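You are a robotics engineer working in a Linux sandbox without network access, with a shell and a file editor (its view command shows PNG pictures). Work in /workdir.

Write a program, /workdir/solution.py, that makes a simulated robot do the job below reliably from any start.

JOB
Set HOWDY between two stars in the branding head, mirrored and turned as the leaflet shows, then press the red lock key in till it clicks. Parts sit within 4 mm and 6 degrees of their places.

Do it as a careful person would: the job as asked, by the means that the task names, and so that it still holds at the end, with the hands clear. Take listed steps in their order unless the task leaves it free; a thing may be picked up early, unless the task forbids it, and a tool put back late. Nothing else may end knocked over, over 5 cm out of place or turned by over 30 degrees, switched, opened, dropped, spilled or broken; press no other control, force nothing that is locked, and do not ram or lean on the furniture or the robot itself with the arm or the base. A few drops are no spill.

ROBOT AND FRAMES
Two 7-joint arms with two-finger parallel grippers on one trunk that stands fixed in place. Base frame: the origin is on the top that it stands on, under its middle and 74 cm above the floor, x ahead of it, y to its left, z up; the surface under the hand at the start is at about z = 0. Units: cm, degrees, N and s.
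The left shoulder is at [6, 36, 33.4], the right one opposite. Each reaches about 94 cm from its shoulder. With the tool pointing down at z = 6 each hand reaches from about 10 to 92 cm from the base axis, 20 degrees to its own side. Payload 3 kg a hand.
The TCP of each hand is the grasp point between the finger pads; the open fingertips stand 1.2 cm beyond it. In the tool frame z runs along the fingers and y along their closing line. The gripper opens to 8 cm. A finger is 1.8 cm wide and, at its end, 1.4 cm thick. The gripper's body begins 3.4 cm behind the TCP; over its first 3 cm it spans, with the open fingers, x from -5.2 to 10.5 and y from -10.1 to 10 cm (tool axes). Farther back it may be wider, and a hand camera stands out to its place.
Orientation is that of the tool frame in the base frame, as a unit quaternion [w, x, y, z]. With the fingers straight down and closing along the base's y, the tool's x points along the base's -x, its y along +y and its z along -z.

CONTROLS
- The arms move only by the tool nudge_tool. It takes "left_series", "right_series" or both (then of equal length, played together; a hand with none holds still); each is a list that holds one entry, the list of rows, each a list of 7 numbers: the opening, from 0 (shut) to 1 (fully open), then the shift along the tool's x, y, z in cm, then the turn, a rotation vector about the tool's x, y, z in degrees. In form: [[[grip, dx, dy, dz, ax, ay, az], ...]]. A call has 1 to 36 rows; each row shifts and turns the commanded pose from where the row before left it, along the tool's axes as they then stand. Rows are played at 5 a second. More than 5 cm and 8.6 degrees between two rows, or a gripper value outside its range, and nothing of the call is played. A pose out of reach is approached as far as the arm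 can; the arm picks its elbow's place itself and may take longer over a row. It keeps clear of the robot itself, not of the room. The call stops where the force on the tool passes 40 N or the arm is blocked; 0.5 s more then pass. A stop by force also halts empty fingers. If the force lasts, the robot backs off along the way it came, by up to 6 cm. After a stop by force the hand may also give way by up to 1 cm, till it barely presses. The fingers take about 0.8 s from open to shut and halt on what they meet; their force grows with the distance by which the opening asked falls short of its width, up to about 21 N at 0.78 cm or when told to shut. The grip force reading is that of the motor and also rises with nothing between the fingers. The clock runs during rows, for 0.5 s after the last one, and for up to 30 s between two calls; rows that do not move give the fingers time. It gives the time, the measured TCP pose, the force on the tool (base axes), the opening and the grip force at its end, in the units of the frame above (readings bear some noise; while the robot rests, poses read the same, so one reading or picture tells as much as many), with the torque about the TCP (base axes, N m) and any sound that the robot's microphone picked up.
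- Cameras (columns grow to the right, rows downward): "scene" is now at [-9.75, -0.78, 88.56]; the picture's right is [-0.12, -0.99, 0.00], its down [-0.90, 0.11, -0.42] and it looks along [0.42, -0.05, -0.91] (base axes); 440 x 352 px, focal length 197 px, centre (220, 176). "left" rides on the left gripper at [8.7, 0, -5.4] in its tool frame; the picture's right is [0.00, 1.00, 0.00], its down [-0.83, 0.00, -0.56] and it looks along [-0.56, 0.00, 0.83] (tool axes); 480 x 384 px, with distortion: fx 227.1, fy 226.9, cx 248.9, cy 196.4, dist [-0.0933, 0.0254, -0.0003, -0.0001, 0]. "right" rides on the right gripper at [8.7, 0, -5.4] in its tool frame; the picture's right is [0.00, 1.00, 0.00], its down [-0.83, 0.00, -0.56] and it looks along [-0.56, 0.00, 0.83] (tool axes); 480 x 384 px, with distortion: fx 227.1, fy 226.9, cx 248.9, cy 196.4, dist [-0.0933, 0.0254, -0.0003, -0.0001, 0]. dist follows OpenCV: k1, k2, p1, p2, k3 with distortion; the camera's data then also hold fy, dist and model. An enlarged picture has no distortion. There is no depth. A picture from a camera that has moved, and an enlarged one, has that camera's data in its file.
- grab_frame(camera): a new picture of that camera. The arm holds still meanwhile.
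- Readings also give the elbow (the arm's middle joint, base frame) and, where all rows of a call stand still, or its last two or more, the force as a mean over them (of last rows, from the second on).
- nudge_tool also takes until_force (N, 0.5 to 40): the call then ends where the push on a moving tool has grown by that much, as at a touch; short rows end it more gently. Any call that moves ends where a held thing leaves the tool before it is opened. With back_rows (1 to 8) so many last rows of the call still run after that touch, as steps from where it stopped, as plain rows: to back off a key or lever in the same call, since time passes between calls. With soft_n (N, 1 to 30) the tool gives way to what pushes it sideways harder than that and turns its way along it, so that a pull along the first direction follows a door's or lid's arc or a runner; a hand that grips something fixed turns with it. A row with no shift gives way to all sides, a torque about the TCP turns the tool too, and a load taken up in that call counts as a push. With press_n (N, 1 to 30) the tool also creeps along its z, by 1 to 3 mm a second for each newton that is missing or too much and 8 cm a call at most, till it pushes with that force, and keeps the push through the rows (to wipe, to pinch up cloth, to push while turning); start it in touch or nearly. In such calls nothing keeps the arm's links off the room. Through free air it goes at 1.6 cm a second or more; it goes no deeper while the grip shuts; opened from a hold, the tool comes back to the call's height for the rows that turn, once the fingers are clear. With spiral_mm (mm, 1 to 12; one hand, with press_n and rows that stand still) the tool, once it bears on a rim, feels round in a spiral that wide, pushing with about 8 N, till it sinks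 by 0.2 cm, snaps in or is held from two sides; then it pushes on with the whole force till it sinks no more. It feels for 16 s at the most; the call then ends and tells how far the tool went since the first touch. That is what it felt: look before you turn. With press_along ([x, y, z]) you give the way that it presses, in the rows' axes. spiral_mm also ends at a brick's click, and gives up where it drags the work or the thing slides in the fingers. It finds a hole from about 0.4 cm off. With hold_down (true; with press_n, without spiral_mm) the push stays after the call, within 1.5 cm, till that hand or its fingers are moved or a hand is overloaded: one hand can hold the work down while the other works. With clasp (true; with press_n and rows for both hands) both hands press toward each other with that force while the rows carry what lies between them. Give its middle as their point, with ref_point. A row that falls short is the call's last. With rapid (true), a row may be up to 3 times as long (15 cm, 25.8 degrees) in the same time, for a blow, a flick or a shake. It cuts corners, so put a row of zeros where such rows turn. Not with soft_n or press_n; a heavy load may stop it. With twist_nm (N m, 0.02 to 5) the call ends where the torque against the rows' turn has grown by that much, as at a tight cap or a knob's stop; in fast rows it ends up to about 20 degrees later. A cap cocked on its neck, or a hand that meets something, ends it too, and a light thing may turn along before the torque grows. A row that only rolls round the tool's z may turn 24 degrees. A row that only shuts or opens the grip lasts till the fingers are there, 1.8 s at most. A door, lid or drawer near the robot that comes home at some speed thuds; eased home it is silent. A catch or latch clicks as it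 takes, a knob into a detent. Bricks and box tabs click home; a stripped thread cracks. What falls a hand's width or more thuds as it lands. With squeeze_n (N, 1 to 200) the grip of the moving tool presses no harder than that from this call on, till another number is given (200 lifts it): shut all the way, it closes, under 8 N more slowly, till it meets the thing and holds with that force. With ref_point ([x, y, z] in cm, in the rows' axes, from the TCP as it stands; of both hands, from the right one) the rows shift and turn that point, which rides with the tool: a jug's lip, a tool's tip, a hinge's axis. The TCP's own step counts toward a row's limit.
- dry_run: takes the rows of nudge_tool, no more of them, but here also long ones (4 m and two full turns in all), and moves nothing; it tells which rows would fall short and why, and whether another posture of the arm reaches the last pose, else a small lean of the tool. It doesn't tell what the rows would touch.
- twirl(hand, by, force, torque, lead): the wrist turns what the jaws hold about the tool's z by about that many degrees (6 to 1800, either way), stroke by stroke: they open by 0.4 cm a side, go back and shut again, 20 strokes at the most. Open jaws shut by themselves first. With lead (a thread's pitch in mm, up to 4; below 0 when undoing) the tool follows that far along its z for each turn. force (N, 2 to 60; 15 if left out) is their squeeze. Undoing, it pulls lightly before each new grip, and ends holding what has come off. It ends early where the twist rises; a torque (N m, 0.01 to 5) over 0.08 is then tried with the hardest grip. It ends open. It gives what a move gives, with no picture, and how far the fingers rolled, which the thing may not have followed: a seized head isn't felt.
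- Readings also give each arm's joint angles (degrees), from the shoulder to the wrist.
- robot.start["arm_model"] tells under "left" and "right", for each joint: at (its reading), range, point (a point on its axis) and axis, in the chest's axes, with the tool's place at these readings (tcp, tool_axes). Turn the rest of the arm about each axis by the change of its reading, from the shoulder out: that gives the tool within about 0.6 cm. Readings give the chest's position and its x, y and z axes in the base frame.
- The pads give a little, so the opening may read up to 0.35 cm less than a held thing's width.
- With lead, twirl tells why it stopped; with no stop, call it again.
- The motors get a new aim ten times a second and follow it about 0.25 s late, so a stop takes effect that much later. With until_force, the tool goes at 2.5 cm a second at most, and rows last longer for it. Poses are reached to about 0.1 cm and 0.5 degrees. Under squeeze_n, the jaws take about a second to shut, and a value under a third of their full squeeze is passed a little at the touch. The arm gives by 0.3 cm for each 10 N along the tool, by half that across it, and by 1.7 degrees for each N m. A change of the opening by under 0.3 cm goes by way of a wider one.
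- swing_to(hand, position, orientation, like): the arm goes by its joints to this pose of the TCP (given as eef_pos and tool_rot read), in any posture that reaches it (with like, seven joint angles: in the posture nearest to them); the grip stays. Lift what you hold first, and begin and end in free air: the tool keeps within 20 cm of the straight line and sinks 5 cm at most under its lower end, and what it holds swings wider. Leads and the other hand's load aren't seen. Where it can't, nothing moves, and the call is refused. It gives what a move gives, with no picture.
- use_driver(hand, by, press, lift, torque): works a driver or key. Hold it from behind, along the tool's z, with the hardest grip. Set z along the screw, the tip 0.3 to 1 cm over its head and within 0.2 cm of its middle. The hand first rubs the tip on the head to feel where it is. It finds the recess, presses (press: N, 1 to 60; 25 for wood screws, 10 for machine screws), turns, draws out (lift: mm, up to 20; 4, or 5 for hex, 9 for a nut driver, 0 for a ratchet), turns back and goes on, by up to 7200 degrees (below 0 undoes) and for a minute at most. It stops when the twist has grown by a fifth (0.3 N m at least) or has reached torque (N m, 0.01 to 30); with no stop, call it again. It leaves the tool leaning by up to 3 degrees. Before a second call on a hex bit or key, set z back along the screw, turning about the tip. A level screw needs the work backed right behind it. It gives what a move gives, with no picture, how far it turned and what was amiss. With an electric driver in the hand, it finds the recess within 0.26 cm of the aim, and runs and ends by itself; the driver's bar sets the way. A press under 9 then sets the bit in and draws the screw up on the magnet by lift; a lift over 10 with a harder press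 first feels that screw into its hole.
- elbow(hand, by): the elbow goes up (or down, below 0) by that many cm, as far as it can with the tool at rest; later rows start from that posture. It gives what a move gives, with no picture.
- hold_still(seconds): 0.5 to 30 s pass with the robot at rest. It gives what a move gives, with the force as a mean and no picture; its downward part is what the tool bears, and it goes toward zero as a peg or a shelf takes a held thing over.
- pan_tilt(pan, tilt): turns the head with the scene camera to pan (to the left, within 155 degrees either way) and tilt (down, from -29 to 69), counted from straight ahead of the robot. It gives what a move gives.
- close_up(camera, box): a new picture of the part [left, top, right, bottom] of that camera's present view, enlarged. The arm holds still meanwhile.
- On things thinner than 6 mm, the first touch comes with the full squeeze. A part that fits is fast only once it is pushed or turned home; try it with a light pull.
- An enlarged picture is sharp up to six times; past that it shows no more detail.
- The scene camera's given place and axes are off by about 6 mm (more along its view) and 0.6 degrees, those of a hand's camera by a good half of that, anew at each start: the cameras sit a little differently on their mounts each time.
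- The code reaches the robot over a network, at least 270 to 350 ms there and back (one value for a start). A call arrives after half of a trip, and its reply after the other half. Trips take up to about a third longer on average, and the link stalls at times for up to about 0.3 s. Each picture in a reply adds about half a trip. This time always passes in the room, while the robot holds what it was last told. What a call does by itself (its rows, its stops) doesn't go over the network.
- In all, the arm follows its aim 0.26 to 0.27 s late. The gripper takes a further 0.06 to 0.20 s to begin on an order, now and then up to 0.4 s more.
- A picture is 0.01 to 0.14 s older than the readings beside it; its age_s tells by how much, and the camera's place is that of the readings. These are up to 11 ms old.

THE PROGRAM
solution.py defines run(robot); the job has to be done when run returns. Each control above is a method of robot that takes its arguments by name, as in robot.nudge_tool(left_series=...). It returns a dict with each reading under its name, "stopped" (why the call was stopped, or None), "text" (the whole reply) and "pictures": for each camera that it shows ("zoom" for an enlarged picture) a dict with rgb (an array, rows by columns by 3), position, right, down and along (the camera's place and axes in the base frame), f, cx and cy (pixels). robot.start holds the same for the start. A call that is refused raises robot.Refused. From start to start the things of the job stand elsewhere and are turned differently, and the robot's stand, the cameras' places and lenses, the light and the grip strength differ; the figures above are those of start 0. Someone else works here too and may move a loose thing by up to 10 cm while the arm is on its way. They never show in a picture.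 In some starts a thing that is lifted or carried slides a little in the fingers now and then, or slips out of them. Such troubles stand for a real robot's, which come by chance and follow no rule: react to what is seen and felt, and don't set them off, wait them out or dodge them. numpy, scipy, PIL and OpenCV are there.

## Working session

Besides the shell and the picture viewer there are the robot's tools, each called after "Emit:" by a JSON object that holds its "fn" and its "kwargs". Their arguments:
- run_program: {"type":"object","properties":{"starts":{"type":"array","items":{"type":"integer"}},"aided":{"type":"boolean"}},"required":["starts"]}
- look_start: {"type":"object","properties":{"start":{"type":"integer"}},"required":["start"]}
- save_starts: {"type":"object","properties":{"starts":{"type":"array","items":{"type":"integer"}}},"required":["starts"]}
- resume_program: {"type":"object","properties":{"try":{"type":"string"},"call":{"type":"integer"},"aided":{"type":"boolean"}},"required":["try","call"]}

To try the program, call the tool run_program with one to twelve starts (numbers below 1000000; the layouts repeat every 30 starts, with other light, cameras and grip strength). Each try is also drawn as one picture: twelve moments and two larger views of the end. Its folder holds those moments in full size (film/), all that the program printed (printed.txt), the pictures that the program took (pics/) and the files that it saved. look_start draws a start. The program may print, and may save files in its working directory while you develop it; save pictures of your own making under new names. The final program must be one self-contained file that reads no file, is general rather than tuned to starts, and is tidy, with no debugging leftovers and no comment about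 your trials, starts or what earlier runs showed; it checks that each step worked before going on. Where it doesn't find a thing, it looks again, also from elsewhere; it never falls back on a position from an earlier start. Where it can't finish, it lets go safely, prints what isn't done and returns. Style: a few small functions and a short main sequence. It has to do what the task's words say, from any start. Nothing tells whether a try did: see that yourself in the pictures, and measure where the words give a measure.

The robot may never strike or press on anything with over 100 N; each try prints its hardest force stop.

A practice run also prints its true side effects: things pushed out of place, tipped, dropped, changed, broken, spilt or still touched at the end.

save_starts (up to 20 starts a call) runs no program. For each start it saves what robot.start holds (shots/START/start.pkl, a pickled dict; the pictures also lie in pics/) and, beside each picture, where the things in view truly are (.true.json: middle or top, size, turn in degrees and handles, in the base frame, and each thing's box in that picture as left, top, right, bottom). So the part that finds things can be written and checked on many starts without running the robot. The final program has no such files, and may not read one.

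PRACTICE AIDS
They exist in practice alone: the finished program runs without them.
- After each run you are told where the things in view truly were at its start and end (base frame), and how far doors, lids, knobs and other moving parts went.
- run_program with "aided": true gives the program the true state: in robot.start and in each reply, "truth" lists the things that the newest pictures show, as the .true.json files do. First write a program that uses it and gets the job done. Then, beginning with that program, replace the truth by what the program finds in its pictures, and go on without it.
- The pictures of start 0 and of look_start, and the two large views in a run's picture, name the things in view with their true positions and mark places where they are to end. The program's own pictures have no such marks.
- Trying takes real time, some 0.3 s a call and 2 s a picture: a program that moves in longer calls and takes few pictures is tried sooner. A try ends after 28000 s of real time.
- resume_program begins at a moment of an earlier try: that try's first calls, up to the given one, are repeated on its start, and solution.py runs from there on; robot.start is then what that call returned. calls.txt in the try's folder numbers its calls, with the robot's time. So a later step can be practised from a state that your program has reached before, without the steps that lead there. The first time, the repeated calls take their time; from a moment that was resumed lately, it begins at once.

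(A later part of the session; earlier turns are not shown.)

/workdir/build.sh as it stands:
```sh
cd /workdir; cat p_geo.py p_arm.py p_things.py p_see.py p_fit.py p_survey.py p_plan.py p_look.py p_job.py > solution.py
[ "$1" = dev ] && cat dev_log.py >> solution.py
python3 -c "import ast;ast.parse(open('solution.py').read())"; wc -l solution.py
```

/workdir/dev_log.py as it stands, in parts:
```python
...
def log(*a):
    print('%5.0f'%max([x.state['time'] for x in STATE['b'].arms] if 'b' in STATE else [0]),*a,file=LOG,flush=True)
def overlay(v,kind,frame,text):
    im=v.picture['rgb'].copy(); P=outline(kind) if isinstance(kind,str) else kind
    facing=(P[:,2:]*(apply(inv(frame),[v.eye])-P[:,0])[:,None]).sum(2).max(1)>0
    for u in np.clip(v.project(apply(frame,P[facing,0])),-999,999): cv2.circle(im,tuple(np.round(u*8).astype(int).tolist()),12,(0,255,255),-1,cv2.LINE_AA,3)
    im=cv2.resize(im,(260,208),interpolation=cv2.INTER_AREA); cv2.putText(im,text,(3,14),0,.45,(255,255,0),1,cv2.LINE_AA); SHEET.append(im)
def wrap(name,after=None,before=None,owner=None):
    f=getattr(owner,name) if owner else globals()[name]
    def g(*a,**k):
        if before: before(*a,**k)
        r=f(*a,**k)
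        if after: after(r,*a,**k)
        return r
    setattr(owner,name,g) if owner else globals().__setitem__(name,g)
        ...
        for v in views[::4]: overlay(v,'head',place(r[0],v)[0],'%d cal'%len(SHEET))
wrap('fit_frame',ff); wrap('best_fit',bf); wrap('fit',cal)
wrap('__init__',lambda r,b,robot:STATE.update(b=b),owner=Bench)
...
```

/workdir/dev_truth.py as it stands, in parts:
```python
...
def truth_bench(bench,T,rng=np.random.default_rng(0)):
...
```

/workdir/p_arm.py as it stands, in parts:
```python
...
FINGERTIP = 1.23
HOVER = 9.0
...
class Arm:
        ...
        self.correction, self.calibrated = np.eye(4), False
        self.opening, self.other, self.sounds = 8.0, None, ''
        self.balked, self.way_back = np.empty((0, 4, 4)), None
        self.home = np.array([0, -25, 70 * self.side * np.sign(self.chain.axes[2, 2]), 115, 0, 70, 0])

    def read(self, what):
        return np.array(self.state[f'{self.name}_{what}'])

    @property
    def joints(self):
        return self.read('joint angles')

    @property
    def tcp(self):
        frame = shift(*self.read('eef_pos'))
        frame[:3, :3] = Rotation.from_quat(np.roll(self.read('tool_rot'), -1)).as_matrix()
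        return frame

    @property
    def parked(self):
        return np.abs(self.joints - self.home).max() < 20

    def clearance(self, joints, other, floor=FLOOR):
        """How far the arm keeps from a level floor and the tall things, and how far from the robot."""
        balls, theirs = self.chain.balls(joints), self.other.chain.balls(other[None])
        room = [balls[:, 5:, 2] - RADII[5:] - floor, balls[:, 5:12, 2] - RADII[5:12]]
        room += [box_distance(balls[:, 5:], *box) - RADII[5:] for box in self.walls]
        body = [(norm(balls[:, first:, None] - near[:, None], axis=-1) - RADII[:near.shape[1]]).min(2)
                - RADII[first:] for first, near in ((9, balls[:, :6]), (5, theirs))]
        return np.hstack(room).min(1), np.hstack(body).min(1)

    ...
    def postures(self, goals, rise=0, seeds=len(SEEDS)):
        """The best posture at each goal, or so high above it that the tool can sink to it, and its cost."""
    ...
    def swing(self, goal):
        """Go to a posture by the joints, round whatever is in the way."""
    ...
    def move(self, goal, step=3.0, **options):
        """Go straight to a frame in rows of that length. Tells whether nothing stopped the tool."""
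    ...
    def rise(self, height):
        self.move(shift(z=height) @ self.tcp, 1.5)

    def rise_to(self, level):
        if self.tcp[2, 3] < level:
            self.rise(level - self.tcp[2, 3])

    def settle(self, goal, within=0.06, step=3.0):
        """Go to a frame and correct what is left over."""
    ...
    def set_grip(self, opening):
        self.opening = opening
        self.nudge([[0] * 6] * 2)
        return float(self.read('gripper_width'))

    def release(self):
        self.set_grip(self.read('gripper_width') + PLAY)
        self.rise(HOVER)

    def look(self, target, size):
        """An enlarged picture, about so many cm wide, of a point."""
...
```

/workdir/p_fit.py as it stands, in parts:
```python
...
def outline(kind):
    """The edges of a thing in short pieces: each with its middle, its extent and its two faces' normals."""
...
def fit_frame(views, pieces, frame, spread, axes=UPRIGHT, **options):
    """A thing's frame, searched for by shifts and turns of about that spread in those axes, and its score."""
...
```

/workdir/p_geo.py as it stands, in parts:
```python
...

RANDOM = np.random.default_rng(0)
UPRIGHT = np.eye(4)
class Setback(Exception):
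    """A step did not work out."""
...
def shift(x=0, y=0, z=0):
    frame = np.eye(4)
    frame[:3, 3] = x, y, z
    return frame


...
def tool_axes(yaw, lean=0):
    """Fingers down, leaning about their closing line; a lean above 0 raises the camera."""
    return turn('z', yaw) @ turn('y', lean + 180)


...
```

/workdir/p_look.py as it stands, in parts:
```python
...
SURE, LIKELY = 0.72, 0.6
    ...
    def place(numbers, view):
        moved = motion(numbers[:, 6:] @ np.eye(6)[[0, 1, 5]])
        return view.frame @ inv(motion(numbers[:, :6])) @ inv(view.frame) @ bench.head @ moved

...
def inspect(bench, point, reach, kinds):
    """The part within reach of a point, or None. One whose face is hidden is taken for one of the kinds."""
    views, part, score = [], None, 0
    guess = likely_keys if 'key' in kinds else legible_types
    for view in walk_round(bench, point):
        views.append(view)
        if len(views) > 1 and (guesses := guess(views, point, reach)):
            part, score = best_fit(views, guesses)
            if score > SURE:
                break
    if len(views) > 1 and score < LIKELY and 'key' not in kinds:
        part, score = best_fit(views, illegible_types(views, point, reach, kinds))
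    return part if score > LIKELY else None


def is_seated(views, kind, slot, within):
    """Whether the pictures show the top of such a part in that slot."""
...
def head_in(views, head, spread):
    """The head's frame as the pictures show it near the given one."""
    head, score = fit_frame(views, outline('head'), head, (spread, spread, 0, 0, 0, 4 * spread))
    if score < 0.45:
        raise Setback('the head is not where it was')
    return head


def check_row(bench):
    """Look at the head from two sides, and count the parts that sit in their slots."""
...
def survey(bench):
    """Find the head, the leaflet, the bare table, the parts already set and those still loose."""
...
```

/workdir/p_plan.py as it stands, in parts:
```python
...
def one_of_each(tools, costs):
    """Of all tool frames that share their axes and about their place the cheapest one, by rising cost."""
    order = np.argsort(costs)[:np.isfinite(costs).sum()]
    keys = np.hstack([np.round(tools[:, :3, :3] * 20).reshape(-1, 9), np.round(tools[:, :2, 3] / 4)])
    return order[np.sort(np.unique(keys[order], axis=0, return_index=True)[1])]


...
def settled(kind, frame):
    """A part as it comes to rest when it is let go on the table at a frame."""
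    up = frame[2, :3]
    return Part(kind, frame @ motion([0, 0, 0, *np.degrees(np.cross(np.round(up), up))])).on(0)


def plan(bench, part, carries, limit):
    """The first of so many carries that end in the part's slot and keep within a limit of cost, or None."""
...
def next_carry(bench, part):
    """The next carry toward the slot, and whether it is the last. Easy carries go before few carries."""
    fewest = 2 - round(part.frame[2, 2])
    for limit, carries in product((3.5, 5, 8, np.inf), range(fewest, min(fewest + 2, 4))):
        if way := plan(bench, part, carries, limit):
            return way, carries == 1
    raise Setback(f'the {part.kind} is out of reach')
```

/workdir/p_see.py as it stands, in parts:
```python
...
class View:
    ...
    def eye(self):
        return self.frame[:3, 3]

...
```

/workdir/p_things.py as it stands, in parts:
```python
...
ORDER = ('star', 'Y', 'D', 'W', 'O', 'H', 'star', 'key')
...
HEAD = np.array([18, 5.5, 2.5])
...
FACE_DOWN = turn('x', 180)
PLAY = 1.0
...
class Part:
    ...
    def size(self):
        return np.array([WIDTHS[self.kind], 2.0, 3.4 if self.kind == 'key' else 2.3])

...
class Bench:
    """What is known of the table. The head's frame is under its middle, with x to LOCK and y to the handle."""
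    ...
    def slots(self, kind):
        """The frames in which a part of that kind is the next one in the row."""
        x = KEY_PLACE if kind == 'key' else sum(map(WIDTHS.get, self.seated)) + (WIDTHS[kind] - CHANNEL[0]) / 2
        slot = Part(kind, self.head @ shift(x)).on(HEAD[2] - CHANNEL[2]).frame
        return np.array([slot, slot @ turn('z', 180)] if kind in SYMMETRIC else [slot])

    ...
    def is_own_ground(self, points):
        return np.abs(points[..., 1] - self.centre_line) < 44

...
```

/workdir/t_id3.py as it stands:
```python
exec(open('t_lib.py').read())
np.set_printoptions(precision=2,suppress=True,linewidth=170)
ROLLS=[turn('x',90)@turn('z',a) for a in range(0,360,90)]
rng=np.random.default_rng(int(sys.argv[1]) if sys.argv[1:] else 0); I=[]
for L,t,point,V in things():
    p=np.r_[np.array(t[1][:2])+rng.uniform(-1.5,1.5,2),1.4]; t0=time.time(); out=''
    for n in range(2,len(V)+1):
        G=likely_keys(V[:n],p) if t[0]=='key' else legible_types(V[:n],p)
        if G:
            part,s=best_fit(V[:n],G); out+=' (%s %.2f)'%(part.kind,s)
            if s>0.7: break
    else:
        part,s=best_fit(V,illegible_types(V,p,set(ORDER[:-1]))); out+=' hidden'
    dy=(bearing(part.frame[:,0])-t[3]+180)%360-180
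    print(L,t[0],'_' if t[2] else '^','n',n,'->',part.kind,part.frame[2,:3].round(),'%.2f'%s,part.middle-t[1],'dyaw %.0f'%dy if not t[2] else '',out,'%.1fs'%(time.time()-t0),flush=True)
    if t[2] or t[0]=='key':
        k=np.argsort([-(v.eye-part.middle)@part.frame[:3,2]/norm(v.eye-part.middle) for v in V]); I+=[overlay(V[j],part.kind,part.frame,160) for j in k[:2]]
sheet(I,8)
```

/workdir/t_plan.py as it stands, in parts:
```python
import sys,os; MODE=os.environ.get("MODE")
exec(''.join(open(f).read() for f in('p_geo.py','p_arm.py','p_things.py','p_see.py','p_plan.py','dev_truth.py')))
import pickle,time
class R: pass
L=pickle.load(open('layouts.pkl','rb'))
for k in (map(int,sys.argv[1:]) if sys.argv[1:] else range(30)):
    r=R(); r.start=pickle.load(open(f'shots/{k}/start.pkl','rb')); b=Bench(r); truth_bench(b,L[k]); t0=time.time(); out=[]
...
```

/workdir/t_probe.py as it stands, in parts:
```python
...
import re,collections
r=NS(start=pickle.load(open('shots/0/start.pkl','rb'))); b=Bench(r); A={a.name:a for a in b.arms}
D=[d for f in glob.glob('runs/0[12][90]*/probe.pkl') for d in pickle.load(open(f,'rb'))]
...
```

```bash
cd /workdir && python3 - <<'E'
s=open('p_look.py').read()
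s=s.replace("if len(views) > 1 and score < LIKELY and 'key' not in kinds:","if len(views) > 1 and score < LIKELY and 'key' not in kinds and bench.is_own_ground(point):")
open('p_look.py','w').write(s)
E
cat > p_job.py <<'E'


# ---------------------------------------------------------------- handling

def relocate(part, view, spread):
    """Correct a resting part's frame from a close picture."""
    frame, score = fit_frame([view], outline(part.kind), part.frame, (spread, spread, 0, 0, 0, 10 * spread))
    if score < 0.55:
        raise Setback(f'the {part.kind} is not where it was')
    part.frame = frame


def check_hold(arm):
    if not arm.holds:
        raise Setback('the part slipped out of the fingers')


def take(part, way):
    """Home in on the part by sight, grip it and lift it."""
    arm, span = way.arm, part.span(way.grip[:3, 1])
    arm.swing(way.above_start)
    arm.set_grip(span + PLAY)
    for spread, height in ((0.25, 3), (0.12, 1.5)):
        relocate(part, arm.look(part.middle, 7), spread)
        arm.settle(shift(z=height) @ part.frame @ way.grip, 0.1)
    arm.settle(part.frame @ way.grip, 0.1, step=0.4)
    arm.way_back = way.above_start, arm.tcp
    if not part.size[np.abs(way.grip[:3, 1]) > 0.1].min() - 0.45 < arm.set_grip(0) < span + 0.3:
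        arm.release()
        raise Setback(f'the fingers did not close on the {part.kind} as they should')
    arm.rise(HOVER)
    check_hold(arm)


def put_down(arm, above, tool):
    """Carry what the hand holds to a posture, lower it till it touches near that tool frame, and let go."""
    arm.swing(above)
    check_hold(arm)
    if arm.move(shift(z=2.5) @ tool, until_force=4):
        arm.move(shift(z=-0.5) @ tool, 0.2, until_force=2.5)
    arm.release()


def in_hand(arm, part, grip):
    """The tool's frame in that of the part which it holds in about that grip, as a picture shows it."""
    check_hold(arm)
    tool = arm.tcp
    expected = tool @ inv(grip)
    views = [arm.look(expected[:3, 3], 6)]
    for spread in ((0.06, 0.08, 0.15, 0, 3, 0), (0.4, 0.2, 0.45, 0, 9, 0)):
        frame, score = fit_frame(views, outline(part.kind), expected, spread, tool)
        if score > SURE:
            break
    if score < 0.55:
        raise Setback(f'the {part.kind} does not sit in the fingers as it should')
    return inv(frame) @ tool


def enter(arm, part, planned, entry):
    """Line the part up over the channel and lower it in."""
    for aside in (0, 0.07, -0.07, 0.14, -0.14):
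        for _ in range(2):
            grip = in_hand(arm, part, planned)
            arm.settle(entry @ shift(0, aside, 2.8) @ grip)
        arm.move(entry @ shift(0, aside, 0.15) @ grip, 0.2, until_force=8)
        if (arm.tcp @ inv(grip))[2, 3] - entry[2, 3] < 0.45:
            return
        arm.rise(2)
    raise Setback(f'the {part.kind} does not go into the channel')


def seen_from_above(bench, arm, frame):
    """A frame that belongs to the head, as the camera of the hand above it shows it."""
    under = (arm.tcp @ arm.mount)[:3, 3] * (1, 1, 0) + (0, 0, HEAD[2])
    view = arm.look(0.4 * under + 0.6 * frame[:3, 3], 19)
    return head_in([view], bench.head, 0.15) @ inv(bench.head) @ frame


def seat(bench, part, way):
    """Set the held part into the channel, slide it against the row and see that it sits there."""
    arm, along = way.arm, bench.head[:3, 0] * (part.kind != 'key')
    arm.swing(way.above_goal)
    slot = seen_from_above(bench, arm, way.goal)
    enter(arm, part, way.grip, shift(*0.8 * along) @ slot)
    home = shift(*-1.2 * along) @ arm.tcp
    for _ in range(3):
        if arm.move(home, 0.06, until_force=3.5):
            break
    arm.release()
    if not is_seated([arm.look(slot[:3, 3], 7)], part.kind, slot, 0.35):
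        raise Setback(f'the {part.kind} does not sit in its slot')


def set_next(bench):
    """Set the next part of the row; one that lies badly is first stood up or moved to a better place."""
    kind = ORDER[len(bench.seated)]
    part = next((part for part in bench.loose if part.kind == kind), None)
    bench.loose = [other for other in bench.loose if other is not part]
    for _ in range(6):
        part = part and inspect(bench, part.middle, 1, [kind])
        if not part or part.kind != kind:
            raise Setback(f'the {kind} was not found')
        way, last = next_carry(bench, part)
        take(part, way)
        if last:
            seat(bench, part, way)
            bench.seated.append(kind)
            return
        put_down(way.arm, way.above_goal, way.goal @ way.grip)
        part = settled(kind, way.goal)
    raise Setback(f'the {kind} could not be stood up')


def clicked(bench):
    return any(word in arm.sounds for arm in bench.arms for word in ('snap', 'click'))


def lock(bench):
    """Press on the key with the shut fingertips till it clicks."""
    check_row(bench)
    if len(bench.seated) < len(ORDER):
        raise Setback('the row is not complete')
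    top = bench.slots('key')[0] @ shift(z=1.7)
    tools = np.array([top @ tool_axes(yaw) @ shift(z=-FINGERTIP) for yaw in range(0, 360, 90)])
    options = [(cost + arm.parked, arm, posture, tool) for arm in bench.arms
               for posture, cost, tool in zip(*arm.postures(tools, HOVER), tools)]
    _, arm, posture, tool = min(options, key=lambda option: option[0])
    arm.swing(posture)
    arm.set_grip(0)
    tool = seen_from_above(bench, arm, tool)
    arm.settle(shift(z=0.8) @ tool)
    for force in (8, 8, 10):
        if not clicked(bench):
            arm.move(shift(z=-1.5) @ tool, 0.1, until_force=force)
    arm.rise(HOVER)
    if not clicked(bench):
        raise Setback('the key did not click')


def clear_hands(bench):
    """Lift both hands out of the work, put back what they still hold and park them."""
    for arm in bench.arms:
        if not arm.parked:
            arm.rise_to(37 if bench.head is None else 14)
        if arm.holds:
            put_down(arm, *arm.way_back)
    for arm in sorted(bench.arms, key=lambda arm: -arm.side * arm.tcp[1, 3]):
        if not arm.parked:
            arm.swing(arm.home)


def run(robot):
    bench = Bench(robot)
    for _ in range(ATTEMPTS):
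        try:
            clear_hands(bench)
            survey(bench)
            while len(bench.seated) < len(ORDER):
                set_next(bench)
            lock(bench)
            break
        except (Setback, robot.Refused) as setback:
            print('Looking again, since', setback)
    with suppress(Setback, robot.Refused):
        clear_hands(bench)
    if clicked(bench) and len(bench.seated) == len(ORDER):
        print('Done: the row is set and the key has clicked.')
    else:
        print('Not done:', *(f'set the {kind},' for kind in ORDER[len(bench.seated):]), 'press the key home.')
E
python3 - <<'E'
s=open('p_arm.py').read()
s=s.replace('''    def clearance(self''','''    @property
    def holds(self):
        return self.opening == 0 and self.read('gripper_width') > 0.8

    def clearance(self''')
open('p_arm.py','w').write(s)
s=open('p_geo.py').read()
s=s.replace("RANDOM = ","ATTEMPTS = 20\nRANDOM = ")
open('p_geo.py','w').write(s)
s=open('dev_log.py').read()
s=s.replace("wrap('fit_frame',ff);","""wrap('inspect',lambda r,b,p,reach,k:log('   inspect',p,reach,k,'->',r and r.kind))
def wr(b,p):
    for v in _wr(b,p):
        yield v
        STATE['last']=v
_wr=walk_round; walk_round=wr
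def lt(r,views,p,reach):
    if not r: log('   illegible',len(views),'#%d'%len(SHEET)); overlay(views[-1],'O',shift(*p)@FACE_DOWN,'%d none'%len(SHEET)); KEEP.append(('none',[(v.picture,v.arm.correction) for v in views],p,reach))
wrap('legible_types',lt)
wrap('fit_frame',ff);""")
open('dev_log.py','w').write(s)
E
sh build.sh dev; python3 - <<'E'
exec(open('/workdir/t_plan.py').read().split('for k in')[0].replace("open(f)","open('/workdir/'+f)"))
r=R(); r.start=pickle.load(open(f'shots/0/start.pkl','rb')); b=Bench(r); truth_bench(b,L[0]); p=b.loose.pop()
print(b.arms[0].postures(np.zeros((0,4,4)),9)); print(one_of_each(np.tile(np.eye(4),(3,1,1)),np.full(3,np.inf)))
print(plan(b,p,1,0.01),plan(b,p,2,-1))
b.free_spots=lambda:[]; print(plan(b,p,2,5))
E
```

```text
1322 solution.py
(array([], shape=(0, 7), dtype=float64), array([], dtype=float64))
[]
None None
None
```

```bash
cd /workdir && python3 - <<'E'
s=open('p_job.py').read()
s=s.replace("""        if not clicked(bench):
            arm.move(shift(z=-1.5) @ tool, 0.1, until_force=force)
""","""        arm.move(shift(z=-1.5) @ tool, 0.1, until_force=force)
        if clicked(bench):
            break
""")
open('p_job.py','w').write(s)
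E
sh build.sh dev; python3 -m pyflakes solution.py 2>&1 | head
```

```text
1323 solution.py
python3.13: No module named pyflakes
```

Emit:
{"fn": "run_program", "kwargs": {"starts": [153,156,159,162,164,165,166,172,173,176,177,178]}}

```text
start 153: the program ran to its end; ended at 1144 s after 539 calls; force stops 0; side effects: none; picture: runs/022_start153/film.png
truly, at the start (base frame, cm): branding head middle [39.0, 15.3, 1.4], turned -89.0 degrees; star type middle [47.9, 32.2, 1.2], turned 133.0 degrees; howdy hat brand leaflet middle [62.9, 23.1, 13.3], turned -93.0 degrees; letter e type middle [37.6, 35.3, 2.0], turned -90.0 degrees; letter a type middle [37.6, 45.7, 2.0], turned -90.0 degrees; type board middle [34.0, 40.5, 0.4], turned -90.0 degrees; type board middle [30.8, -8.9, 0.4], turned -106.0 degrees
truly, at the end (base frame, cm): branding head middle [39.0, 15.3, 1.4], turned -89.0 degrees; star type middle [31.3, 21.6, 2.8], turned -89.0 degrees; letter d type middle [31.3, 18.3, 2.8], turned -89.0 degrees; letter w type middle [31.4, 16.3, 2.8], turned -89.0 degrees; letter o type middle [31.4, 14.2, 2.8], turned -89.0 degrees; letter h type middle [31.4, 12.3, 2.8], turned -89.0 degrees; star type middle [31.4, 10.4, 2.8], turned -89.0 degrees; lock key middle [31.5, 8.5, 3.3], turned -90.0 degrees
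Looking again, since the O was not found
Done: the row is set and the key has clicked.
real 1348 s, sim 1144 s

start 156: the program ran to its end; ended at 4081 s after 1772 calls; force stops 0; side effects: none; picture: runs/022_start156/film.png
truly, at the start (base frame, cm): branding head middle [39.8, -1.1, 1.4], turned -89.0 degrees; star type middle [44.4, -20.1, 1.2], turned -33.0 degrees; letter w type middle [44.0, -13.3, 1.2], turned -47.0 degrees; howdy hat brand leaflet middle [64.3, -1.6, 13.3], turned -89.0 degrees; type board middle [32.2, -21.0, 0.4], turned -89.0 degrees; type board middle [37.0, 24.9, 0.4], turned -104.0 degrees
truly, at the end (base frame, cm): branding head middle [39.8, -1.1, 1.4], turned -89.0 degrees; letter w type middle [44.0, -13.3, 1.2], turned -47.0 degrees; bead board middle [34.0, 94.0, 0.8], turned -90.0 degrees
Looking again, since the part slipped out of the fingers
Looking again, since the part slipped out of the fingers
Looking again, since the Y was not found
Looking again, since the Y was not found
Looking again, since the Y was not found
Looking again, since the Y was not found
Looking again, since the Y was not found
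Looking again, since the Y was not found
Looking again, since the Y was not found
Looking again, since the Y was not found
Looking again, since the Y was not found
Looking again, since the Y was not found
Looking again, since the Y was not found
Looking again, since the Y was not found
Looking again, since the Y was not found
Looking again, since the Y was not found
Looking again, since the Y was not found
Looking again, since the Y was not found
Looking again, since the Y was not found
Looking again, since the Y was not found
Not done: set the Y, set the D, set the W, set the O, set the H, set the star, set the key, press the key home.
real 4198 s, sim 4081 s

start 159: the program ran to its end; ended at 794 s after 390 calls; force stops 0; side effects: none; picture: runs/022_start159/film.png
truly, at the start (base frame, cm): branding head middle [38.7, 0.0, 1.4], turned -87.0 degrees; letter y type middle [47.6, -17.1, 1.2], turned -3.0 degrees; howdy hat brand leaflet middle [63.6, -1.9, 13.3], turned -96.0 degrees; type board middle [33.5, -29.3, 0.4], turned -93.0 degrees
truly, at the end (base frame, cm): branding head middle [38.7, 0.0, 1.4], turned -87.0 degrees; letter d type middle [30.9, 2.8, 2.8], turned -87.0 degrees; letter w type middle [31.0, 0.8, 2.8], turned -87.0 degrees; letter o type middle [31.1, -1.4, 2.8], turned -87.0 degrees; letter h type middle [31.2, -3.2, 2.8], turned -87.0 degrees; star type middle [31.3, -5.2, 2.8], turned -87.0 degrees; lock key middle [31.4, -7.1, 3.3], turned 92.0 degrees
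Done: the row is set and the key has clicked.
real 913 s, sim 793 s

start 162: the program ran to its end; ended at 3648 s after 1551 calls; force stops 0; side effects: none; picture: runs/022_start162/film.png
truly, at the start (base frame, cm): branding head middle [40.4, 5.3, 1.4], turned -94.0 degrees; letter w type middle [45.5, -26.8, 1.2], turned 57.0 degrees; howdy hat brand leaflet middle [65.0, 6.6, 13.3], turned -86.0 degrees; type board middle [34.0, -14.5, 0.4], turned -90.0 degrees; type board middle [34.0, 30.5, 0.4], turned -90.0 degrees
truly, at the end (base frame, cm): branding head middle [40.4, 5.3, 1.4], turned -94.0 degrees; letter d type middle [55.1, -7.2, 1.2], turned -55.0 degrees
Looking again, since the star is not where it was
Looking again, since the left arm stopped (left hand): the held thing left the tool; the commanded pose is now the measured one
Looking again, since the left arm stopped short
Looking again, since the right arm stopped (right hand): the held thing left the tool; the commanded pose is now the measured one
Looking again, since the right arm stopped (right hand): the held thing left the tool; the commanded pose is now the measured one
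Looking again, since the D is out of reach
Looking again, since the D is out of reach
Looking again, since the D is out of reach
Looking again, since the D is out of reach
Looking again, since the D is out of reach
Looking again, since the D is out of reach
Looking again, since the D is out of reach
Looking again, since the D is out of reach
Looking again, since the D is out of reach
Looking again, since the D is out of reach
Looking again, since the D is out of reach
Looking again, since the D is out of reach
Looking again, since the D is out of reach
Looking again, since the D is out of reach
Looking again, since the D is out of reach
Not done: set the D, set the W, set the O, set the H, set the star, set the key, press the key home.
real 4029 s, sim 3648 s

start 164: the program ran to its end; ended at 1590 s after 723 calls; force stops 0; side effects: none; picture: runs/022_start164/film.png
truly, at the start (base frame, cm): branding head middle [40.1, 0.5, 1.4], turned -90.0 degrees; letter w type middle [41.8, -11.8, 1.2], turned -121.0 degrees; letter o type middle [49.8, -20.0, 1.2], turned 173.0 degrees; star type middle [47.2, 26.1, 1.2], turned 108.0 degrees; lock key middle [29.6, -12.3, 0.7], turned -38.0 degrees; howdy hat brand leaflet middle [63.8, 0.2, 13.3], turned -88.0 degrees; letter e type middle [37.6, 15.3, 2.0], turned -90.0 degrees; letter a type middle [37.6, 25.7, 2.0], turned -90.0 degrees; type board middle [34.0, -24.5, 0.4], turned -90.0 degrees; type board middle [34.0, 20.5, 0.4], turned -90.0 degrees
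truly, at the end (base frame, cm): branding head middle [40.1, 0.5, 1.4], turned -90.0 degrees; star type middle [32.5, -4.4, 2.8], turned -90.0 degrees; letter d type middle [32.5, 3.5, 2.8], turned -90.0 degrees; letter w type middle [32.5, 1.5, 2.8], turned -90.0 degrees; letter o type middle [32.5, -0.6, 2.8], turned -90.0 degrees; letter h type middle [32.5, -2.4, 2.8], turned -90.0 degrees; star type middle [32.5, 6.9, 2.8], turned -90.0 degrees; lock key middle [32.5, -6.3, 3.3], turned -90.0 degrees; bead board middle [34.0, 94.0, 0.8], turned -90.0 degrees
Looking again, since the D does not sit in its slot
Done: the row is set and the key has clicked.
real 1725 s, sim 1590 s

start 165: the program ran to its end; ended at 911 s after 427 calls; force stops 0; side effects: none; picture: runs/022_start165/film.png
truly, at the start (base frame, cm): branding head middle [39.1, 10.5, 1.4], turned -95.0 degrees; letter d type middle [43.8, 29.2, 1.0], turned 84.0 degrees; letter h type middle [50.3, 25.5, 1.2], turned -164.0 degrees; type board middle [38.7, -17.8, 0.4], turned -105.0 degrees; letter a type middle [37.6, 35.7, 2.0], turned -90.0 degrees; howdy hat brand leaflet middle [64.1, 9.8, 13.3], turned -89.0 degrees; letter e type middle [37.6, 25.3, 2.0], turned -90.0 degrees; type board middle [34.0, 30.5, 0.4], turned -90.0 degrees; red round bead middle [37.0, 61.2, 1.9], turned -90.0 degrees; bead board middle [34.0, 64.0, 0.8], turned -90.0 degrees; sample hat pin middle [51.5, 75.5, 11.5], turned -90.0 degrees
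truly, at the end (base frame, cm): branding head middle [39.1, 10.5, 1.4], turned -95.0 degrees; letter d type middle [31.8, 14.2, 2.8], turned -95.0 degrees; letter w type middle [31.6, 12.2, 2.8], turned -95.0 degrees; letter o type middle [31.4, 10.1, 2.8], turned -95.0 degrees; letter h type middle [31.2, 8.3, 2.8], turned -95.0 degrees; star type middle [31.0, 6.3, 2.8], turned -95.0 degrees; lock key middle [30.9, 4.4, 3.3], turned -95.0 degrees
Done: the row is set and the key has clicked.
real 1098 s, sim 911 s

start 166: the program ran to its end; ended at 1627 s after 745 calls; force stops 0; side effects: none; picture: runs/022_start166/film.png
truly, at the start (base frame, cm): branding head middle [39.6, 8.0, 1.4], turned -90.0 degrees; letter o type middle [45.9, -15.2, 2.0], turned -32.0 degrees; letter h type middle [41.4, 34.0, 2.0], turned -103.0 degrees; howdy hat brand leaflet middle [63.2, -4.4, 13.3], turned -96.0 degrees; letter a type middle [37.6, 36.6, 2.0], turned -68.0 degrees; letter e type middle [41.5, 27.0, 2.0], turned -68.0 degrees; type board middle [36.2, 30.4, 0.4], turned -68.0 degrees; red round bead middle [37.0, 61.2, 1.9], turned -90.0 degrees; teal barrel bead middle [37.0, 66.8, 2.0], turned -90.0 degrees; bead board middle [34.0, 64.0, 0.8], turned -90.0 degrees; type board middle [40.2, -14.7, 0.4], turned -84.0 degrees; sample hat pin middle [51.5, 75.5, 11.5], turned -90.0 degrees
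truly, at the end (base frame, cm): branding head middle [39.6, 8.0, 1.4], turned -90.0 degrees; letter w type middle [32.0, 9.1, 2.8], turned -90.0 degrees; letter o type middle [32.0, 6.9, 2.8], turned 90.0 degrees; letter h type middle [32.0, 5.1, 2.8], turned -90.0 degrees; star type middle [32.0, 3.2, 2.8], turned -90.0 degrees; lock key middle [32.0, 1.2, 3.3], turned 90.0 degrees
Looking again, since the left arm found no free way
Looking again, since the part slipped out of the fingers
Looking again, since the star is not where it was
Looking again, since the right arm stopped (right hand): the held thing left the tool; the commanded pose is now the measured one
Done: the row is set and the key has clicked.
real 1778 s, sim 1627 s

start 172: the program ran to its end; ended at 4107 s after 1853 calls; force stops 0; side effects: none; picture: runs/022_start172/film.png
truly, at the start (base frame, cm): branding head middle [40.1, -1.2, 1.4], turned -90.0 degrees; star type middle [24.8, -3.4, 1.2], turned 107.0 degrees; letter w type middle [36.0, -12.2, 1.0], turned 6.0 degrees; letter o type middle [47.2, -27.0, 1.2], turned -54.0 degrees; star type middle [51.0, 25.7, 1.2], turned 109.0 degrees; lock key middle [30.7, -22.9, 2.5], turned -99.0 degrees; howdy hat brand leaflet middle [63.1, -1.9, 13.3], turned -93.0 degrees; type board middle [34.3, -23.4, 0.4], turned -99.0 degrees
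truly, at the end (base frame, cm): branding head middle [40.1, -1.2, 1.4], turned -90.0 degrees; letter o type middle [46.4, -46.3, 1.0], turned -46.0 degrees; star type middle [32.5, 5.3, 2.8], turned -90.0 degrees; bead board middle [34.0, 94.0, 0.8], turned -90.0 degrees
Looking again, since the Y does not sit in its slot
Looking again, since the part slipped out of the fingers
Looking again, since the part slipped out of the fingers
Looking again, since the O was not found
Looking again, since the O was not found
Looking again, since the O was not found
Looking again, since the O was not found
Looking again, since the O was not found
Looking again, since the O was not found
Looking again, since the O was not found
Looking again, since the O was not found
Looking again, since the O was not found
Looking again, since the O was not found
Looking again, since the O was not found
Looking again, since the O was not found
Looking again, since the O was not found
Looking again, since the O was not found
Looking again, since the O was not found
Looking again, since the O was not found
Looking again, since the O was not found
Not done: set the O, set the H, set the star, set the key, press the key home.
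real 4390 s, sim 4107 s

start 173: the program ran to its end; ended at 1333 s after 625 calls; force stops 0; side effects: none; picture: runs/022_start173/film.png
truly, at the start (base frame, cm): branding head middle [28.4, -4.7, 1.4], turned 92.0 degrees; letter y type middle [45.7, -41.0, 2.0], turned -111.0 degrees; star type middle [45.7, -9.2, 1.2], turned 1.0 degrees; lock key middle [38.7, -30.4, 2.5], turned -54.0 degrees; howdy hat brand leaflet middle [61.5, -11.7, 13.3], turned -89.0 degrees; type board middle [39.6, -33.4, 0.4], turned -97.0 degrees; letter e type middle [41.4, 13.4, 2.0], turned -95.0 degrees; type board middle [38.3, 18.9, 0.4], turned -95.0 degrees; letter a type middle [42.4, 23.7, 2.0], turned -95.0 degrees
truly, at the end (base frame, cm): branding head middle [28.4, -4.7, 1.4], turned 92.0 degrees; star type middle [35.9, 0.4, 2.8], turned 92.0 degrees; letter w type middle [36.1, -5.6, 2.8], turned 92.0 degrees; letter o type middle [36.0, -3.4, 2.8], turned -88.0 degrees; letter h type middle [35.9, -1.6, 2.8], turned -88.0 degrees; star type middle [36.3, -10.9, 2.8], turned 92.0 degrees; lock key middle [35.8, 2.3, 3.3], turned -88.0 degrees; bead board middle [34.0, 89.0, 0.8], turned -90.0 degrees
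Looking again, since the D is not where it was
Done: the row is set and the key has clicked.
real 1470 s, sim 1332 s

start 176: the program ran to its end; ended at 2930 s after 1380 calls; force stops 0; side effects: none; picture: runs/022_start176/film.png
truly, at the start (base frame, cm): branding head middle [39.2, 9.4, 1.4], turned -91.0 degrees; letter d type middle [49.9, 36.0, 0.8], turned 173.0 degrees; howdy hat brand leaflet middle [62.1, -4.1, 13.3], turned -91.0 degrees; letter e type middle [44.5, 27.8, 2.0], turned -89.0 degrees; letter a type middle [44.3, 38.2, 2.0], turned -89.0 degrees; letter l type middle [37.2, 32.8, 2.0], turned -89.0 degrees; type board middle [40.8, 32.9, 0.4], turned -89.0 degrees; type board middle [26.9, -13.7, 0.4], turned -115.0 degrees; red round bead middle [37.0, 61.2, 1.9], turned -90.0 degrees
truly, at the end (base frame, cm): branding head middle [39.2, 9.3, 1.4], turned -91.0 degrees; star type middle [31.8, 15.9, 2.8], turned -92.0 degrees; letter y type middle [31.7, 12.8, 2.3], turned 175.0 degrees; letter d type middle [38.7, -36.5, 1.2], turned 180.0 degrees
Looking again, since the D does not go into the channel
Looking again, since the Y is out of reach
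Looking again, since the Y is out of reach
Looking again, since the Y is out of reach
Looking again, since the Y is out of reach
Looking again, since the Y is out of reach
Looking again, since the Y is out of reach
Looking again, since the Y is out of reach
Looking again, since the Y is out of reach
Looking again, since the Y is out of reach
Looking again, since the Y is out of reach
Looking again, since the Y is out of reach
Looking again, since the Y is out of reach
Looking again, since the Y is out of reach
Looking again, since the Y is out of reach
Looking again, since the Y is out of reach
Looking again, since the Y is out of reach
Looking again, since the Y is out of reach
Looking again, since the Y is out of reach
Looking again, since the Y is out of reach
Not done: set the Y, set the D, set the W, set the O, set the H, set the star, set the key, press the key home.
real 3236 s, sim 2930 s

start 177: the program ran to its end; ended at 1201 s after 578 calls; force stops 0; side effects: none; picture: runs/022_start177/film.png
truly, at the start (base frame, cm): branding head middle [39.6, 9.9, 1.4], turned -95.0 degrees; star type middle [43.0, -19.7, 1.2], turned -44.0 degrees; letter d type middle [45.1, 28.7, 1.2], turned 141.0 degrees; letter o type middle [51.4, -29.0, 1.2], turned 141.0 degrees; howdy hat brand leaflet middle [63.7, 15.6, 13.3], turned -86.0 degrees; type board middle [29.2, -11.5, 0.4], turned -99.0 degrees; type board middle [27.9, 33.5, 0.4], turned -95.0 degrees
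truly, at the end (base frame, cm): branding head middle [39.5, 9.9, 1.4], turned -95.0 degrees; letter d type middle [32.3, 13.6, 2.8], turned -95.0 degrees; letter w type middle [32.1, 11.6, 2.8], turned -95.0 degrees; letter o type middle [31.9, 9.5, 2.8], turned 85.0 degrees; letter h type middle [31.7, 7.7, 2.8], turned -95.0 degrees; star type middle [31.6, 5.7, 2.8], turned -95.0 degrees; lock key middle [31.4, 3.8, 3.3], turned -95.0 degrees
Looking again, since the right arm stopped (right hand): the held thing left the tool; the commanded pose is now the measured one
Looking again, since the right arm stopped (right hand): the held thing left the tool; the commanded pose is now the measured one
Looking again, since the part slipped out of the fingers
Looking again, since the H does not sit in its slot
Done: the row is set and the key has clicked.
real 1433 s, sim 1201 s

start 178: the program ran to its end; ended at 1742 s after 788 calls; force stops 0; side effects: none; picture: runs/022_start178/film.png
truly, at the start (base frame, cm): branding head middle [39.6, 3.0, 1.3], turned -90.0 degrees; letter d type middle [45.4, 22.2, 1.2], turned -96.0 degrees; letter w type middle [41.3, -30.2, 1.2], turned 162.0 degrees; letter h type middle [43.3, 16.1, 1.2], turned 70.0 degrees; lock key middle [37.9, -11.8, 1.7], turned -107.0 degrees; howdy hat brand leaflet middle [65.3, 9.5, 13.3], turned -87.0 degrees; type board middle [24.5, -21.5, 0.4], turned -77.0 degrees; type board middle [33.7, 24.3, 0.4], turned -87.0 degrees
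truly, at the end (base frame, cm): branding head middle [39.6, 3.0, 1.4], turned -90.0 degrees; star type middle [32.0, -1.8, 2.8], turned -90.0 degrees; letter d type middle [32.0, 6.1, 2.8], turned -90.0 degrees; letter w type middle [32.0, 4.1, 2.8], turned -90.0 degrees; letter o type middle [32.0, 1.9, 2.8], turned -90.0 degrees; letter h type middle [32.0, 0.1, 2.8], turned 90.0 degrees; lock key middle [32.0, -3.8, 3.3], turned -90.0 degrees
Looking again, since the left arm stopped short
Looking again, since the star is not where it was
Looking again, since the star does not sit in its slot
Done: the row is set and the key has clicked.
real 1974 s, sim 1742 s
```

```bash
cd /workdir; for s in 156 162 172; do echo "=== $s"; grep -E 'PLAN|SETBACK|HEARD|parts|inspect|grip [0-9]' runs/022_start$s/log.txt | cut -c1-200 | sed 's/  */ /g' | head -42; done
```

```text
=== 156
 141 inspect [ 30.54 -15.73 1.4 ] 2.2 ['key'] -> key
 141 parts [('star', 18.9, 33.3, 1), ('Y', 15.9, -21.0, 1), ('star', 44.4, -20.1, 1), ('L', 33.6, 25.8, 1), ('O', 22.9, -8.1, 1), ('D', 31.2, 21.7, 1), ('W', 44.0, -13.2, 1), ('E', 39.4, 18.9, 1), ('
 154 inspect [18.87 33.31 1.58] 1 ['star'] -> star
 154 PLAN star right cost 4.5 last False [ 42. -38.5 1.15] lean -25 grip [0.92 0. 1.15] [ 38. 53. 45. 93. -13. 45. -81.]
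 195 grip 1.96
 219 inspect [ 42. -38.5 1.15] 1 ['star'] -> star
 219 PLAN star right cost 1.4 last True [32.2 5.23 2.75] lean -12 grip [ 0.26 -0. 1.49] [ -3. -0. -1. 155. -1. 37. -183.]
 248 grip 1.92
 295 inspect [ 15.87 -21.04 1.58] 1 ['Y'] -> Y
 295 PLAN Y left cost 2.4 last False [ 42. -38.5 1.15] lean -12 grip [0. 0.26 1.04] [ 46. 27. 32. 128. -19. 20. -18.]
 334 grip 1.39
 359 inspect [ 42. -38.5 1.15] 1 ['Y'] -> Y
 359 PLAN Y left cost 1.0 last False [ 42. -38.5 1.15] lean -12 grip [-0. 0.26 1.04] [66. 64. -2. 53. -3. 51. 21.]
 398 grip 1.38
 401 SETBACK the part slipped out of the fingers
 480 inspect [ 30.6 -16.48 1.4 ] 2.2 ['key'] -> key
 537 inspect [ 40.07 -35.7 1.4 ] 2.2 ['Y'] -> Y
 537 parts [('star', 44.4, -20.0, 1), ('L', 33.6, 25.7, 1), ('O', 22.9, -8.2, 1), ('W', 44.0, -13.2, 1), ('D', 31.2, 21.7, 1), ('H', 20.5, 22.0, 1), ('A', 41.9, 29.1, 1), ('E', 39.4, 19.2, 1), ('key'
 570 inspect [ 39.79 -35.58 1. ] 1 ['Y'] -> Y
 570 PLAN Y right cost 1.8 last False [ 45. -48.5 1. ] lean 12 grip [ 0. -0.89 -0.26] [ -8. -2. 7. 160. 12. 33. 20.]
 623 grip 1.4
 657 inspect [ 45. -48.5 1. ] 1 ['Y'] -> Y
 657 PLAN Y right cost 3.9 last False [18. 4.5 1.28] lean 50 grip [ 0. -0.98 0.54] [ 16. 4. -28. 158. -135. 34. -16.]
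 682 grip 1.38
 684 SETBACK the part slipped out of the fingers
 762 inspect [ 30.5 -15.66 1.4 ] 2.2 ['key'] -> key
 821 inspect [ 38.91 -13.51 1.4 ] 2.2 ['Y'] -> None
 888 inspect [41.59 15.39 1.4 ] 2.2 ['Y'] -> None
 888 parts [('O', 22.8, -8.0, 1), ('W', 44.0, -13.2, 1), ('star', 44.3, -20.2, 1), ('A', 41.9, 29.2, 1), ('L', 33.6, 25.8, 1), ('D', 31.2, 21.7, 1), ('H', 20.6, 22.0, 1), ('E', 39.4, 18.9, 1), ('key'
 888 SETBACK the Y was not found
 974 inspect [ 30.67 -16.29 1.4 ] 2.2 ['key'] -> key
 1032 inspect [ 38.79 -13.48 1.4 ] 2.2 ['Y'] -> None
 1100 inspect [41.44 15.65 1.4 ] 2.2 ['Y'] -> None
 1100 parts [('O', 22.9, -8.1, 1), ('star', 44.3, -20.1, 1), ('W', 44.0, -13.2, 1), ('L', 33.6, 25.8, 1), ('A', 41.9, 29.2, 1), ('D', 31.2, 21.7, 1), ('H', 20.5, 22.0, 1), ('E', 39.4, 18.9, 1), ('key'
 1100 SETBACK the Y was not found
 1183 inspect [ 30.53 -15.75 1.4 ] 2.2 ['key'] -> key
 1242 inspect [ 38.82 -13.46 1.4 ] 2.2 ['Y'] -> None
 1302 inspect [41.47 15.73 1.4 ] 2.2 ['Y'] -> None
 1363 inspect [ 26.13 -13.57 1.4 ] 2.2 ['Y'] -> None
 1363 parts [('O', 22.9, -8.1, 1), ('star', 44.3, -20.1, 1), ('L', 33.6, 25.8, 1), ('W', 44.0, -13.2, 1), ('D', 31.2, 21.7, 1), ('A', 42.0, 29.1, 1), ('H', 20.6, 22.0, 1), ('E', 39.4, 18.9, 1), ('key'
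 1363 SETBACK the Y was not found
 1444 inspect [ 30.58 -15.67 1.4 ] 2.2 ['key'] -> key
=== 162
 139 inspect [28.59 -8.39 1.4 ] 2.2 ['key'] -> key
 139 parts [('L', 30.3, 30.7, 1), ('star', 44.8, 24.3, 1), ('O', 26.2, 17.1, 1), ('A', 37.6, 36.0, 1), ('Y', 15.7, -20.6, 1), ('star', 14.4, -4.5, 1), ('W', 45.4, -26.8, 1), ('H', 25.1, 45.5, 1), ('D
 157 inspect [44.81 24.29 1.58] 1 ['star'] -> star
 157 PLAN star right cost 1.5 last True [33.36 12.42 2.75] lean -0 grip [0. 0. 1.33] [57. 44. -0. 85. 0. 50. 32.]
 181 SETBACK the star is not where it was
 259 inspect [28.72 -8.33 1.4 ] 2.2 ['key'] -> key
 259 parts [('A', 37.6, 35.7, 1), ('L', 30.2, 30.4, 1), ('star', 14.4, -4.6, 1), ('Y', 15.7, -20.7, 1), ('D', 14.6, 7.4, 1), ('O', 26.2, 17.2, 1), ('star', 45.9, 18.3, 1), ('W', 45.5, -26.8, 1), ('H'
 271 inspect [14.4 -4.62 1.58] 1 ['star'] -> star
 271 PLAN star left cost 2.7 last True [33.33 12.3 2.75] lean 25 grip [ 0.52 -0. 1.6 ] [ 62. 11. 11. 139. 19. 51. 27.]
 298 grip 1.94
 336 inspect [ 15.69 -20.67 1.58] 1 ['Y'] -> Y
 336 PLAN Y left cost 1.6 last False [48. 49. 1.15] lean -12 grip [-0. -0.26 1.04] [ 47. 25. 30. 130. -21. 18. -10.]
 360 grip 1.44
 366 SETBACK the left arm stopped (left hand): the held thing left the tool; the commanded pose is now the measured one
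 441 inspect [28.61 -8.44 1.4 ] 2.2 ['key'] -> key
 458 inspect [28.38 -2.89 1.4 ] 2.2 ['Y'] -> Y
 458 parts [('A', 37.6, 36.0, 1), ('L', 30.3, 30.7, 1), ('star', 45.8, 18.2, 1), ('O', 26.2, 17.3, 1), ('W', 45.4, -26.8, 1), ('D', 14.6, 7.5, 1), ('H', 25.1, 45.5, 1), ('E', 37.6, 25.4, 1), ('key', 
 471 inspect [27.94 -3.22 0.73] 1 ['Y'] -> Y
 471 PLAN Y left cost 1.7 last False [46. 49. 0.73] lean -0 grip [0.91 0. 0. ] [ 61. 9. -0. 147. -0. 24. 78.]
 500 SETBACK the left arm stopped short
 578 inspect [28.67 -8.42 1.4 ] 2.2 ['key'] -> key
 612 inspect [28.71 -2.37 1.4 ] 2.2 ['Y'] -> Y
 612 parts [('A', 37.6, 35.6, 1), ('star', 45.8, 18.5, 1), ('L', 30.3, 30.7, 1), ('O', 26.3, 17.0, 1), ('E', 37.6, 25.4, 1), ('D', 14.5, 7.6, 1), ('W', 45.4, -26.8, 1), ('H', 25.1, 45.5, 1), ('key', 
 635 inspect [27.92 -3.19 0.73] 1 ['Y'] -> Y
 635 PLAN Y left cost 1.9 last False [46. 48. 0.73] lean -0 grip [0.91 0. 0. ] [ 61. 9. -0. 147. -0. 24. -102.]
 673 grip 2.27
 698 inspect [46. 48. 0.72] 1 ['Y'] -> Y
 698 PLAN Y left cost 3.0 last False [ 30. -38. 1.24] lean 50 grip [ 1.16 -0. 0.54] [ -8. 29. -4. 114. -8. 85. -9.]
 718 grip 1.98
 751 inspect [ 30. -38. 1.15] 1 ['Y'] -> Y
 751 PLAN Y left cost 2.7 last True [33.18 10.52 2.75] lean -0 grip [0.4 0. 1.33] [ 56. 61. 27. 61. -26. 64. -188.]
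 777 grip 1.94
 820 inspect [14.52 7.56 1.58] 1 ['D'] -> D
 820 PLAN D left cost 2.4 last False [ 40. -41. 1.15] lean -32 grip [ 0. -0.65 1.17] [ 44. -3. 18. 160. 36. 49. -156.]
 845 grip 1.56
 870 inspect [ 40. -41. 1.15] 1 ['D'] -> D
 870 PLAN D right cost 2.3 last True [33.06 9. 2.75] lean 12 grip [0.14 0. 1.49] [ -6. -3. -2. 159. -3. 36. -5.]
 897 grip 1.96
 902 HEARD swing_to thud
 902 SETBACK the right arm stopped (right hand): the held thing left the tool; the commanded pose is now the measured one
 978 inspect [28.54 -8.28 1.4 ] 2.2 ['key'] -> key
 978 parts [('A', 37.6, 35.7, 1), ('O', 26.2, 17.1, 1), ('L', 30.3, 30.7, 1), ('star', 45.8, 18.6, 1), ('H', 25.1, 45.5, 1), ('W', 45.4, -26.8, 1), ('D', 41.9, -37.0, 1), ('E', 37.6, 25.4, 1), ('key'
=== 172
 137 inspect [ 30.97 -22.73 1.4 ] 2.2 ['key'] -> key
 179 inspect [ 36.07 -12.48 1.4 ] 2.2 ['W'] -> W
 179 parts [('A', 37.7, 25.8, 1), ('star', 50.9, 25.7, 1), ('Y', 12.5, -20.3, 1), ('L', 30.3, 20.6, 1), ('O', 47.2, -26.9, 1), ('E', 37.6, 15.5, 1), ('star', 25.1, -3.5, 1), ('H', 13.5, 24.9, 1), ('D
 195 inspect [50.89 25.7 1.58] 1 ['star'] -> star
 195 PLAN star left cost 1.8 last True [32.63 5.4 2.75] lean 12 grip [ 0.26 -0. 1.49] [ -9. 9. 21. 148. 23. 19. 99.]
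 219 grip 1.93
 266 inspect [ 12.53 -20.34 1.58] 1 ['Y'] -> Y
 266 PLAN Y left cost 2.6 last False [19. 5.75 1.15] lean -32 grip [0. 0.65 1.17] [ 50. 26. 28. 125. 38. 34. -116.]
 293 grip 1.38
 314 inspect [19. 5.75 1.15] 1 ['Y'] -> Y
 314 PLAN Y left cost 3.1 last True [32.61 3.6 2.75] lean -25 grip [-0.12 0. 1.6 ] [ 41. -3. 18. 158. 34. 43. -149.]
 335 grip 1.95
 368 SETBACK the Y does not sit in its slot
 447 inspect [ 30.9 -22.69 1.4 ] 2.2 ['key'] -> key
 468 inspect [ 36.15 -12.66 1.4 ] 2.2 ['W'] -> W
 468 parts [('A', 37.7, 25.9, 1), ('L', 30.3, 20.7, 1), ('star', 25.1, -3.3, 1), ('H', 13.6, 24.9, 1), ('D', 19.5, 21.5, 1), ('O', 47.2, -27.0, 1), ('E', 37.7, 15.3, 1), ('key', 30.8, -22.9, 1), ('W'
 478 inspect [19.53 21.49 1.58] 1 ['D'] -> D
 478 PLAN D right cost 1.9 last True [32.55 2.02 2.75] lean -0 grip [0.4 0. 1.33] [ 44. 29. 32. 119. -25. 39. -31.]
 502 grip 1.92
 551 inspect [ 36.05 -12.1 1. ] 1 ['W'] -> W
 551 PLAN W left cost 1.4 last False [46. 37.75 1. ] lean -0 grip [ 0. -0.73 0. ] [ 58. 23. 0. 124. -0. 33. -26.]
 604 grip 2.37
 640 inspect [46. 37.75 1. ] 1 ['W'] -> W
 640 PLAN W right cost 3.5 last False [ 37. -47.25 1.28] lean -32 grip [-0. -1.47 0.65] [ 74. 69. -15. 48. -20. 54. 80.]
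 672 grip 2.34
 712 inspect [ 37. -47.25 1.15] 1 ['W'] -> W
 712 PLAN W right cost 3.0 last True [32.54 0.02 2.75] lean 12 grip [-0.26 0. 1.49] [-38. -7. 18. 164. 28. 29. 44.]
 738 grip 1.92
 797 inspect [ 47.15 -27. 1.58] 1 ['O'] -> O
 797 PLAN O right cost 1.2 last False [ 47. -51.25 1.15] lean -0 grip [-0. 0. 0.88] [ 12. 5. 0. 152. -0. 22. -24.]
 828 grip 1.84
 833 HEARD swing_to thud
 833 SETBACK the part slipped out of the fingers
 909 inspect [ 30.9 -22.16 1.4 ] 2.2 ['key'] -> key
 909 parts [('A', 37.7, 25.9, 1), ('star', 24.9, -3.5, 1), ('H', 13.5, 24.9, 1), ('L', 30.4, 20.6, 1), ('O', 48.3, -44.5, 1), ('E', 37.7, 15.3, 1), ('key', 30.8, -22.9, 1)] seated 4 head [32.55 -1.1 
 922 inspect [ 48.34 -44.52 1.58] 1 ['O'] -> O
 922 PLAN O right cost 2.3 last True [32.54 -2.15 2.75] lean -0 grip [ 0.4 -0. 1.33] [ -12. 6. -0. 150. -0. 24. -144.]
 942 grip 1.94
 944 SETBACK the part slipped out of the fingers
 1023 inspect [ 31.03 -22.67 1.4 ] 2.2 ['key'] -> key
 1023 parts [('A', 37.7, 25.8, 1), ('H', 13.6, 24.9, 1), ('L', 30.3, 20.6, 1), ('star', 25.0, -3.7, 1), ('E', 37.7, 15.6, 1), ('key', 30.8, -22.8, 1)] seated 4 head [32.56 -1.1 ] -90.2
 1023 SETBACK the O was not found
```

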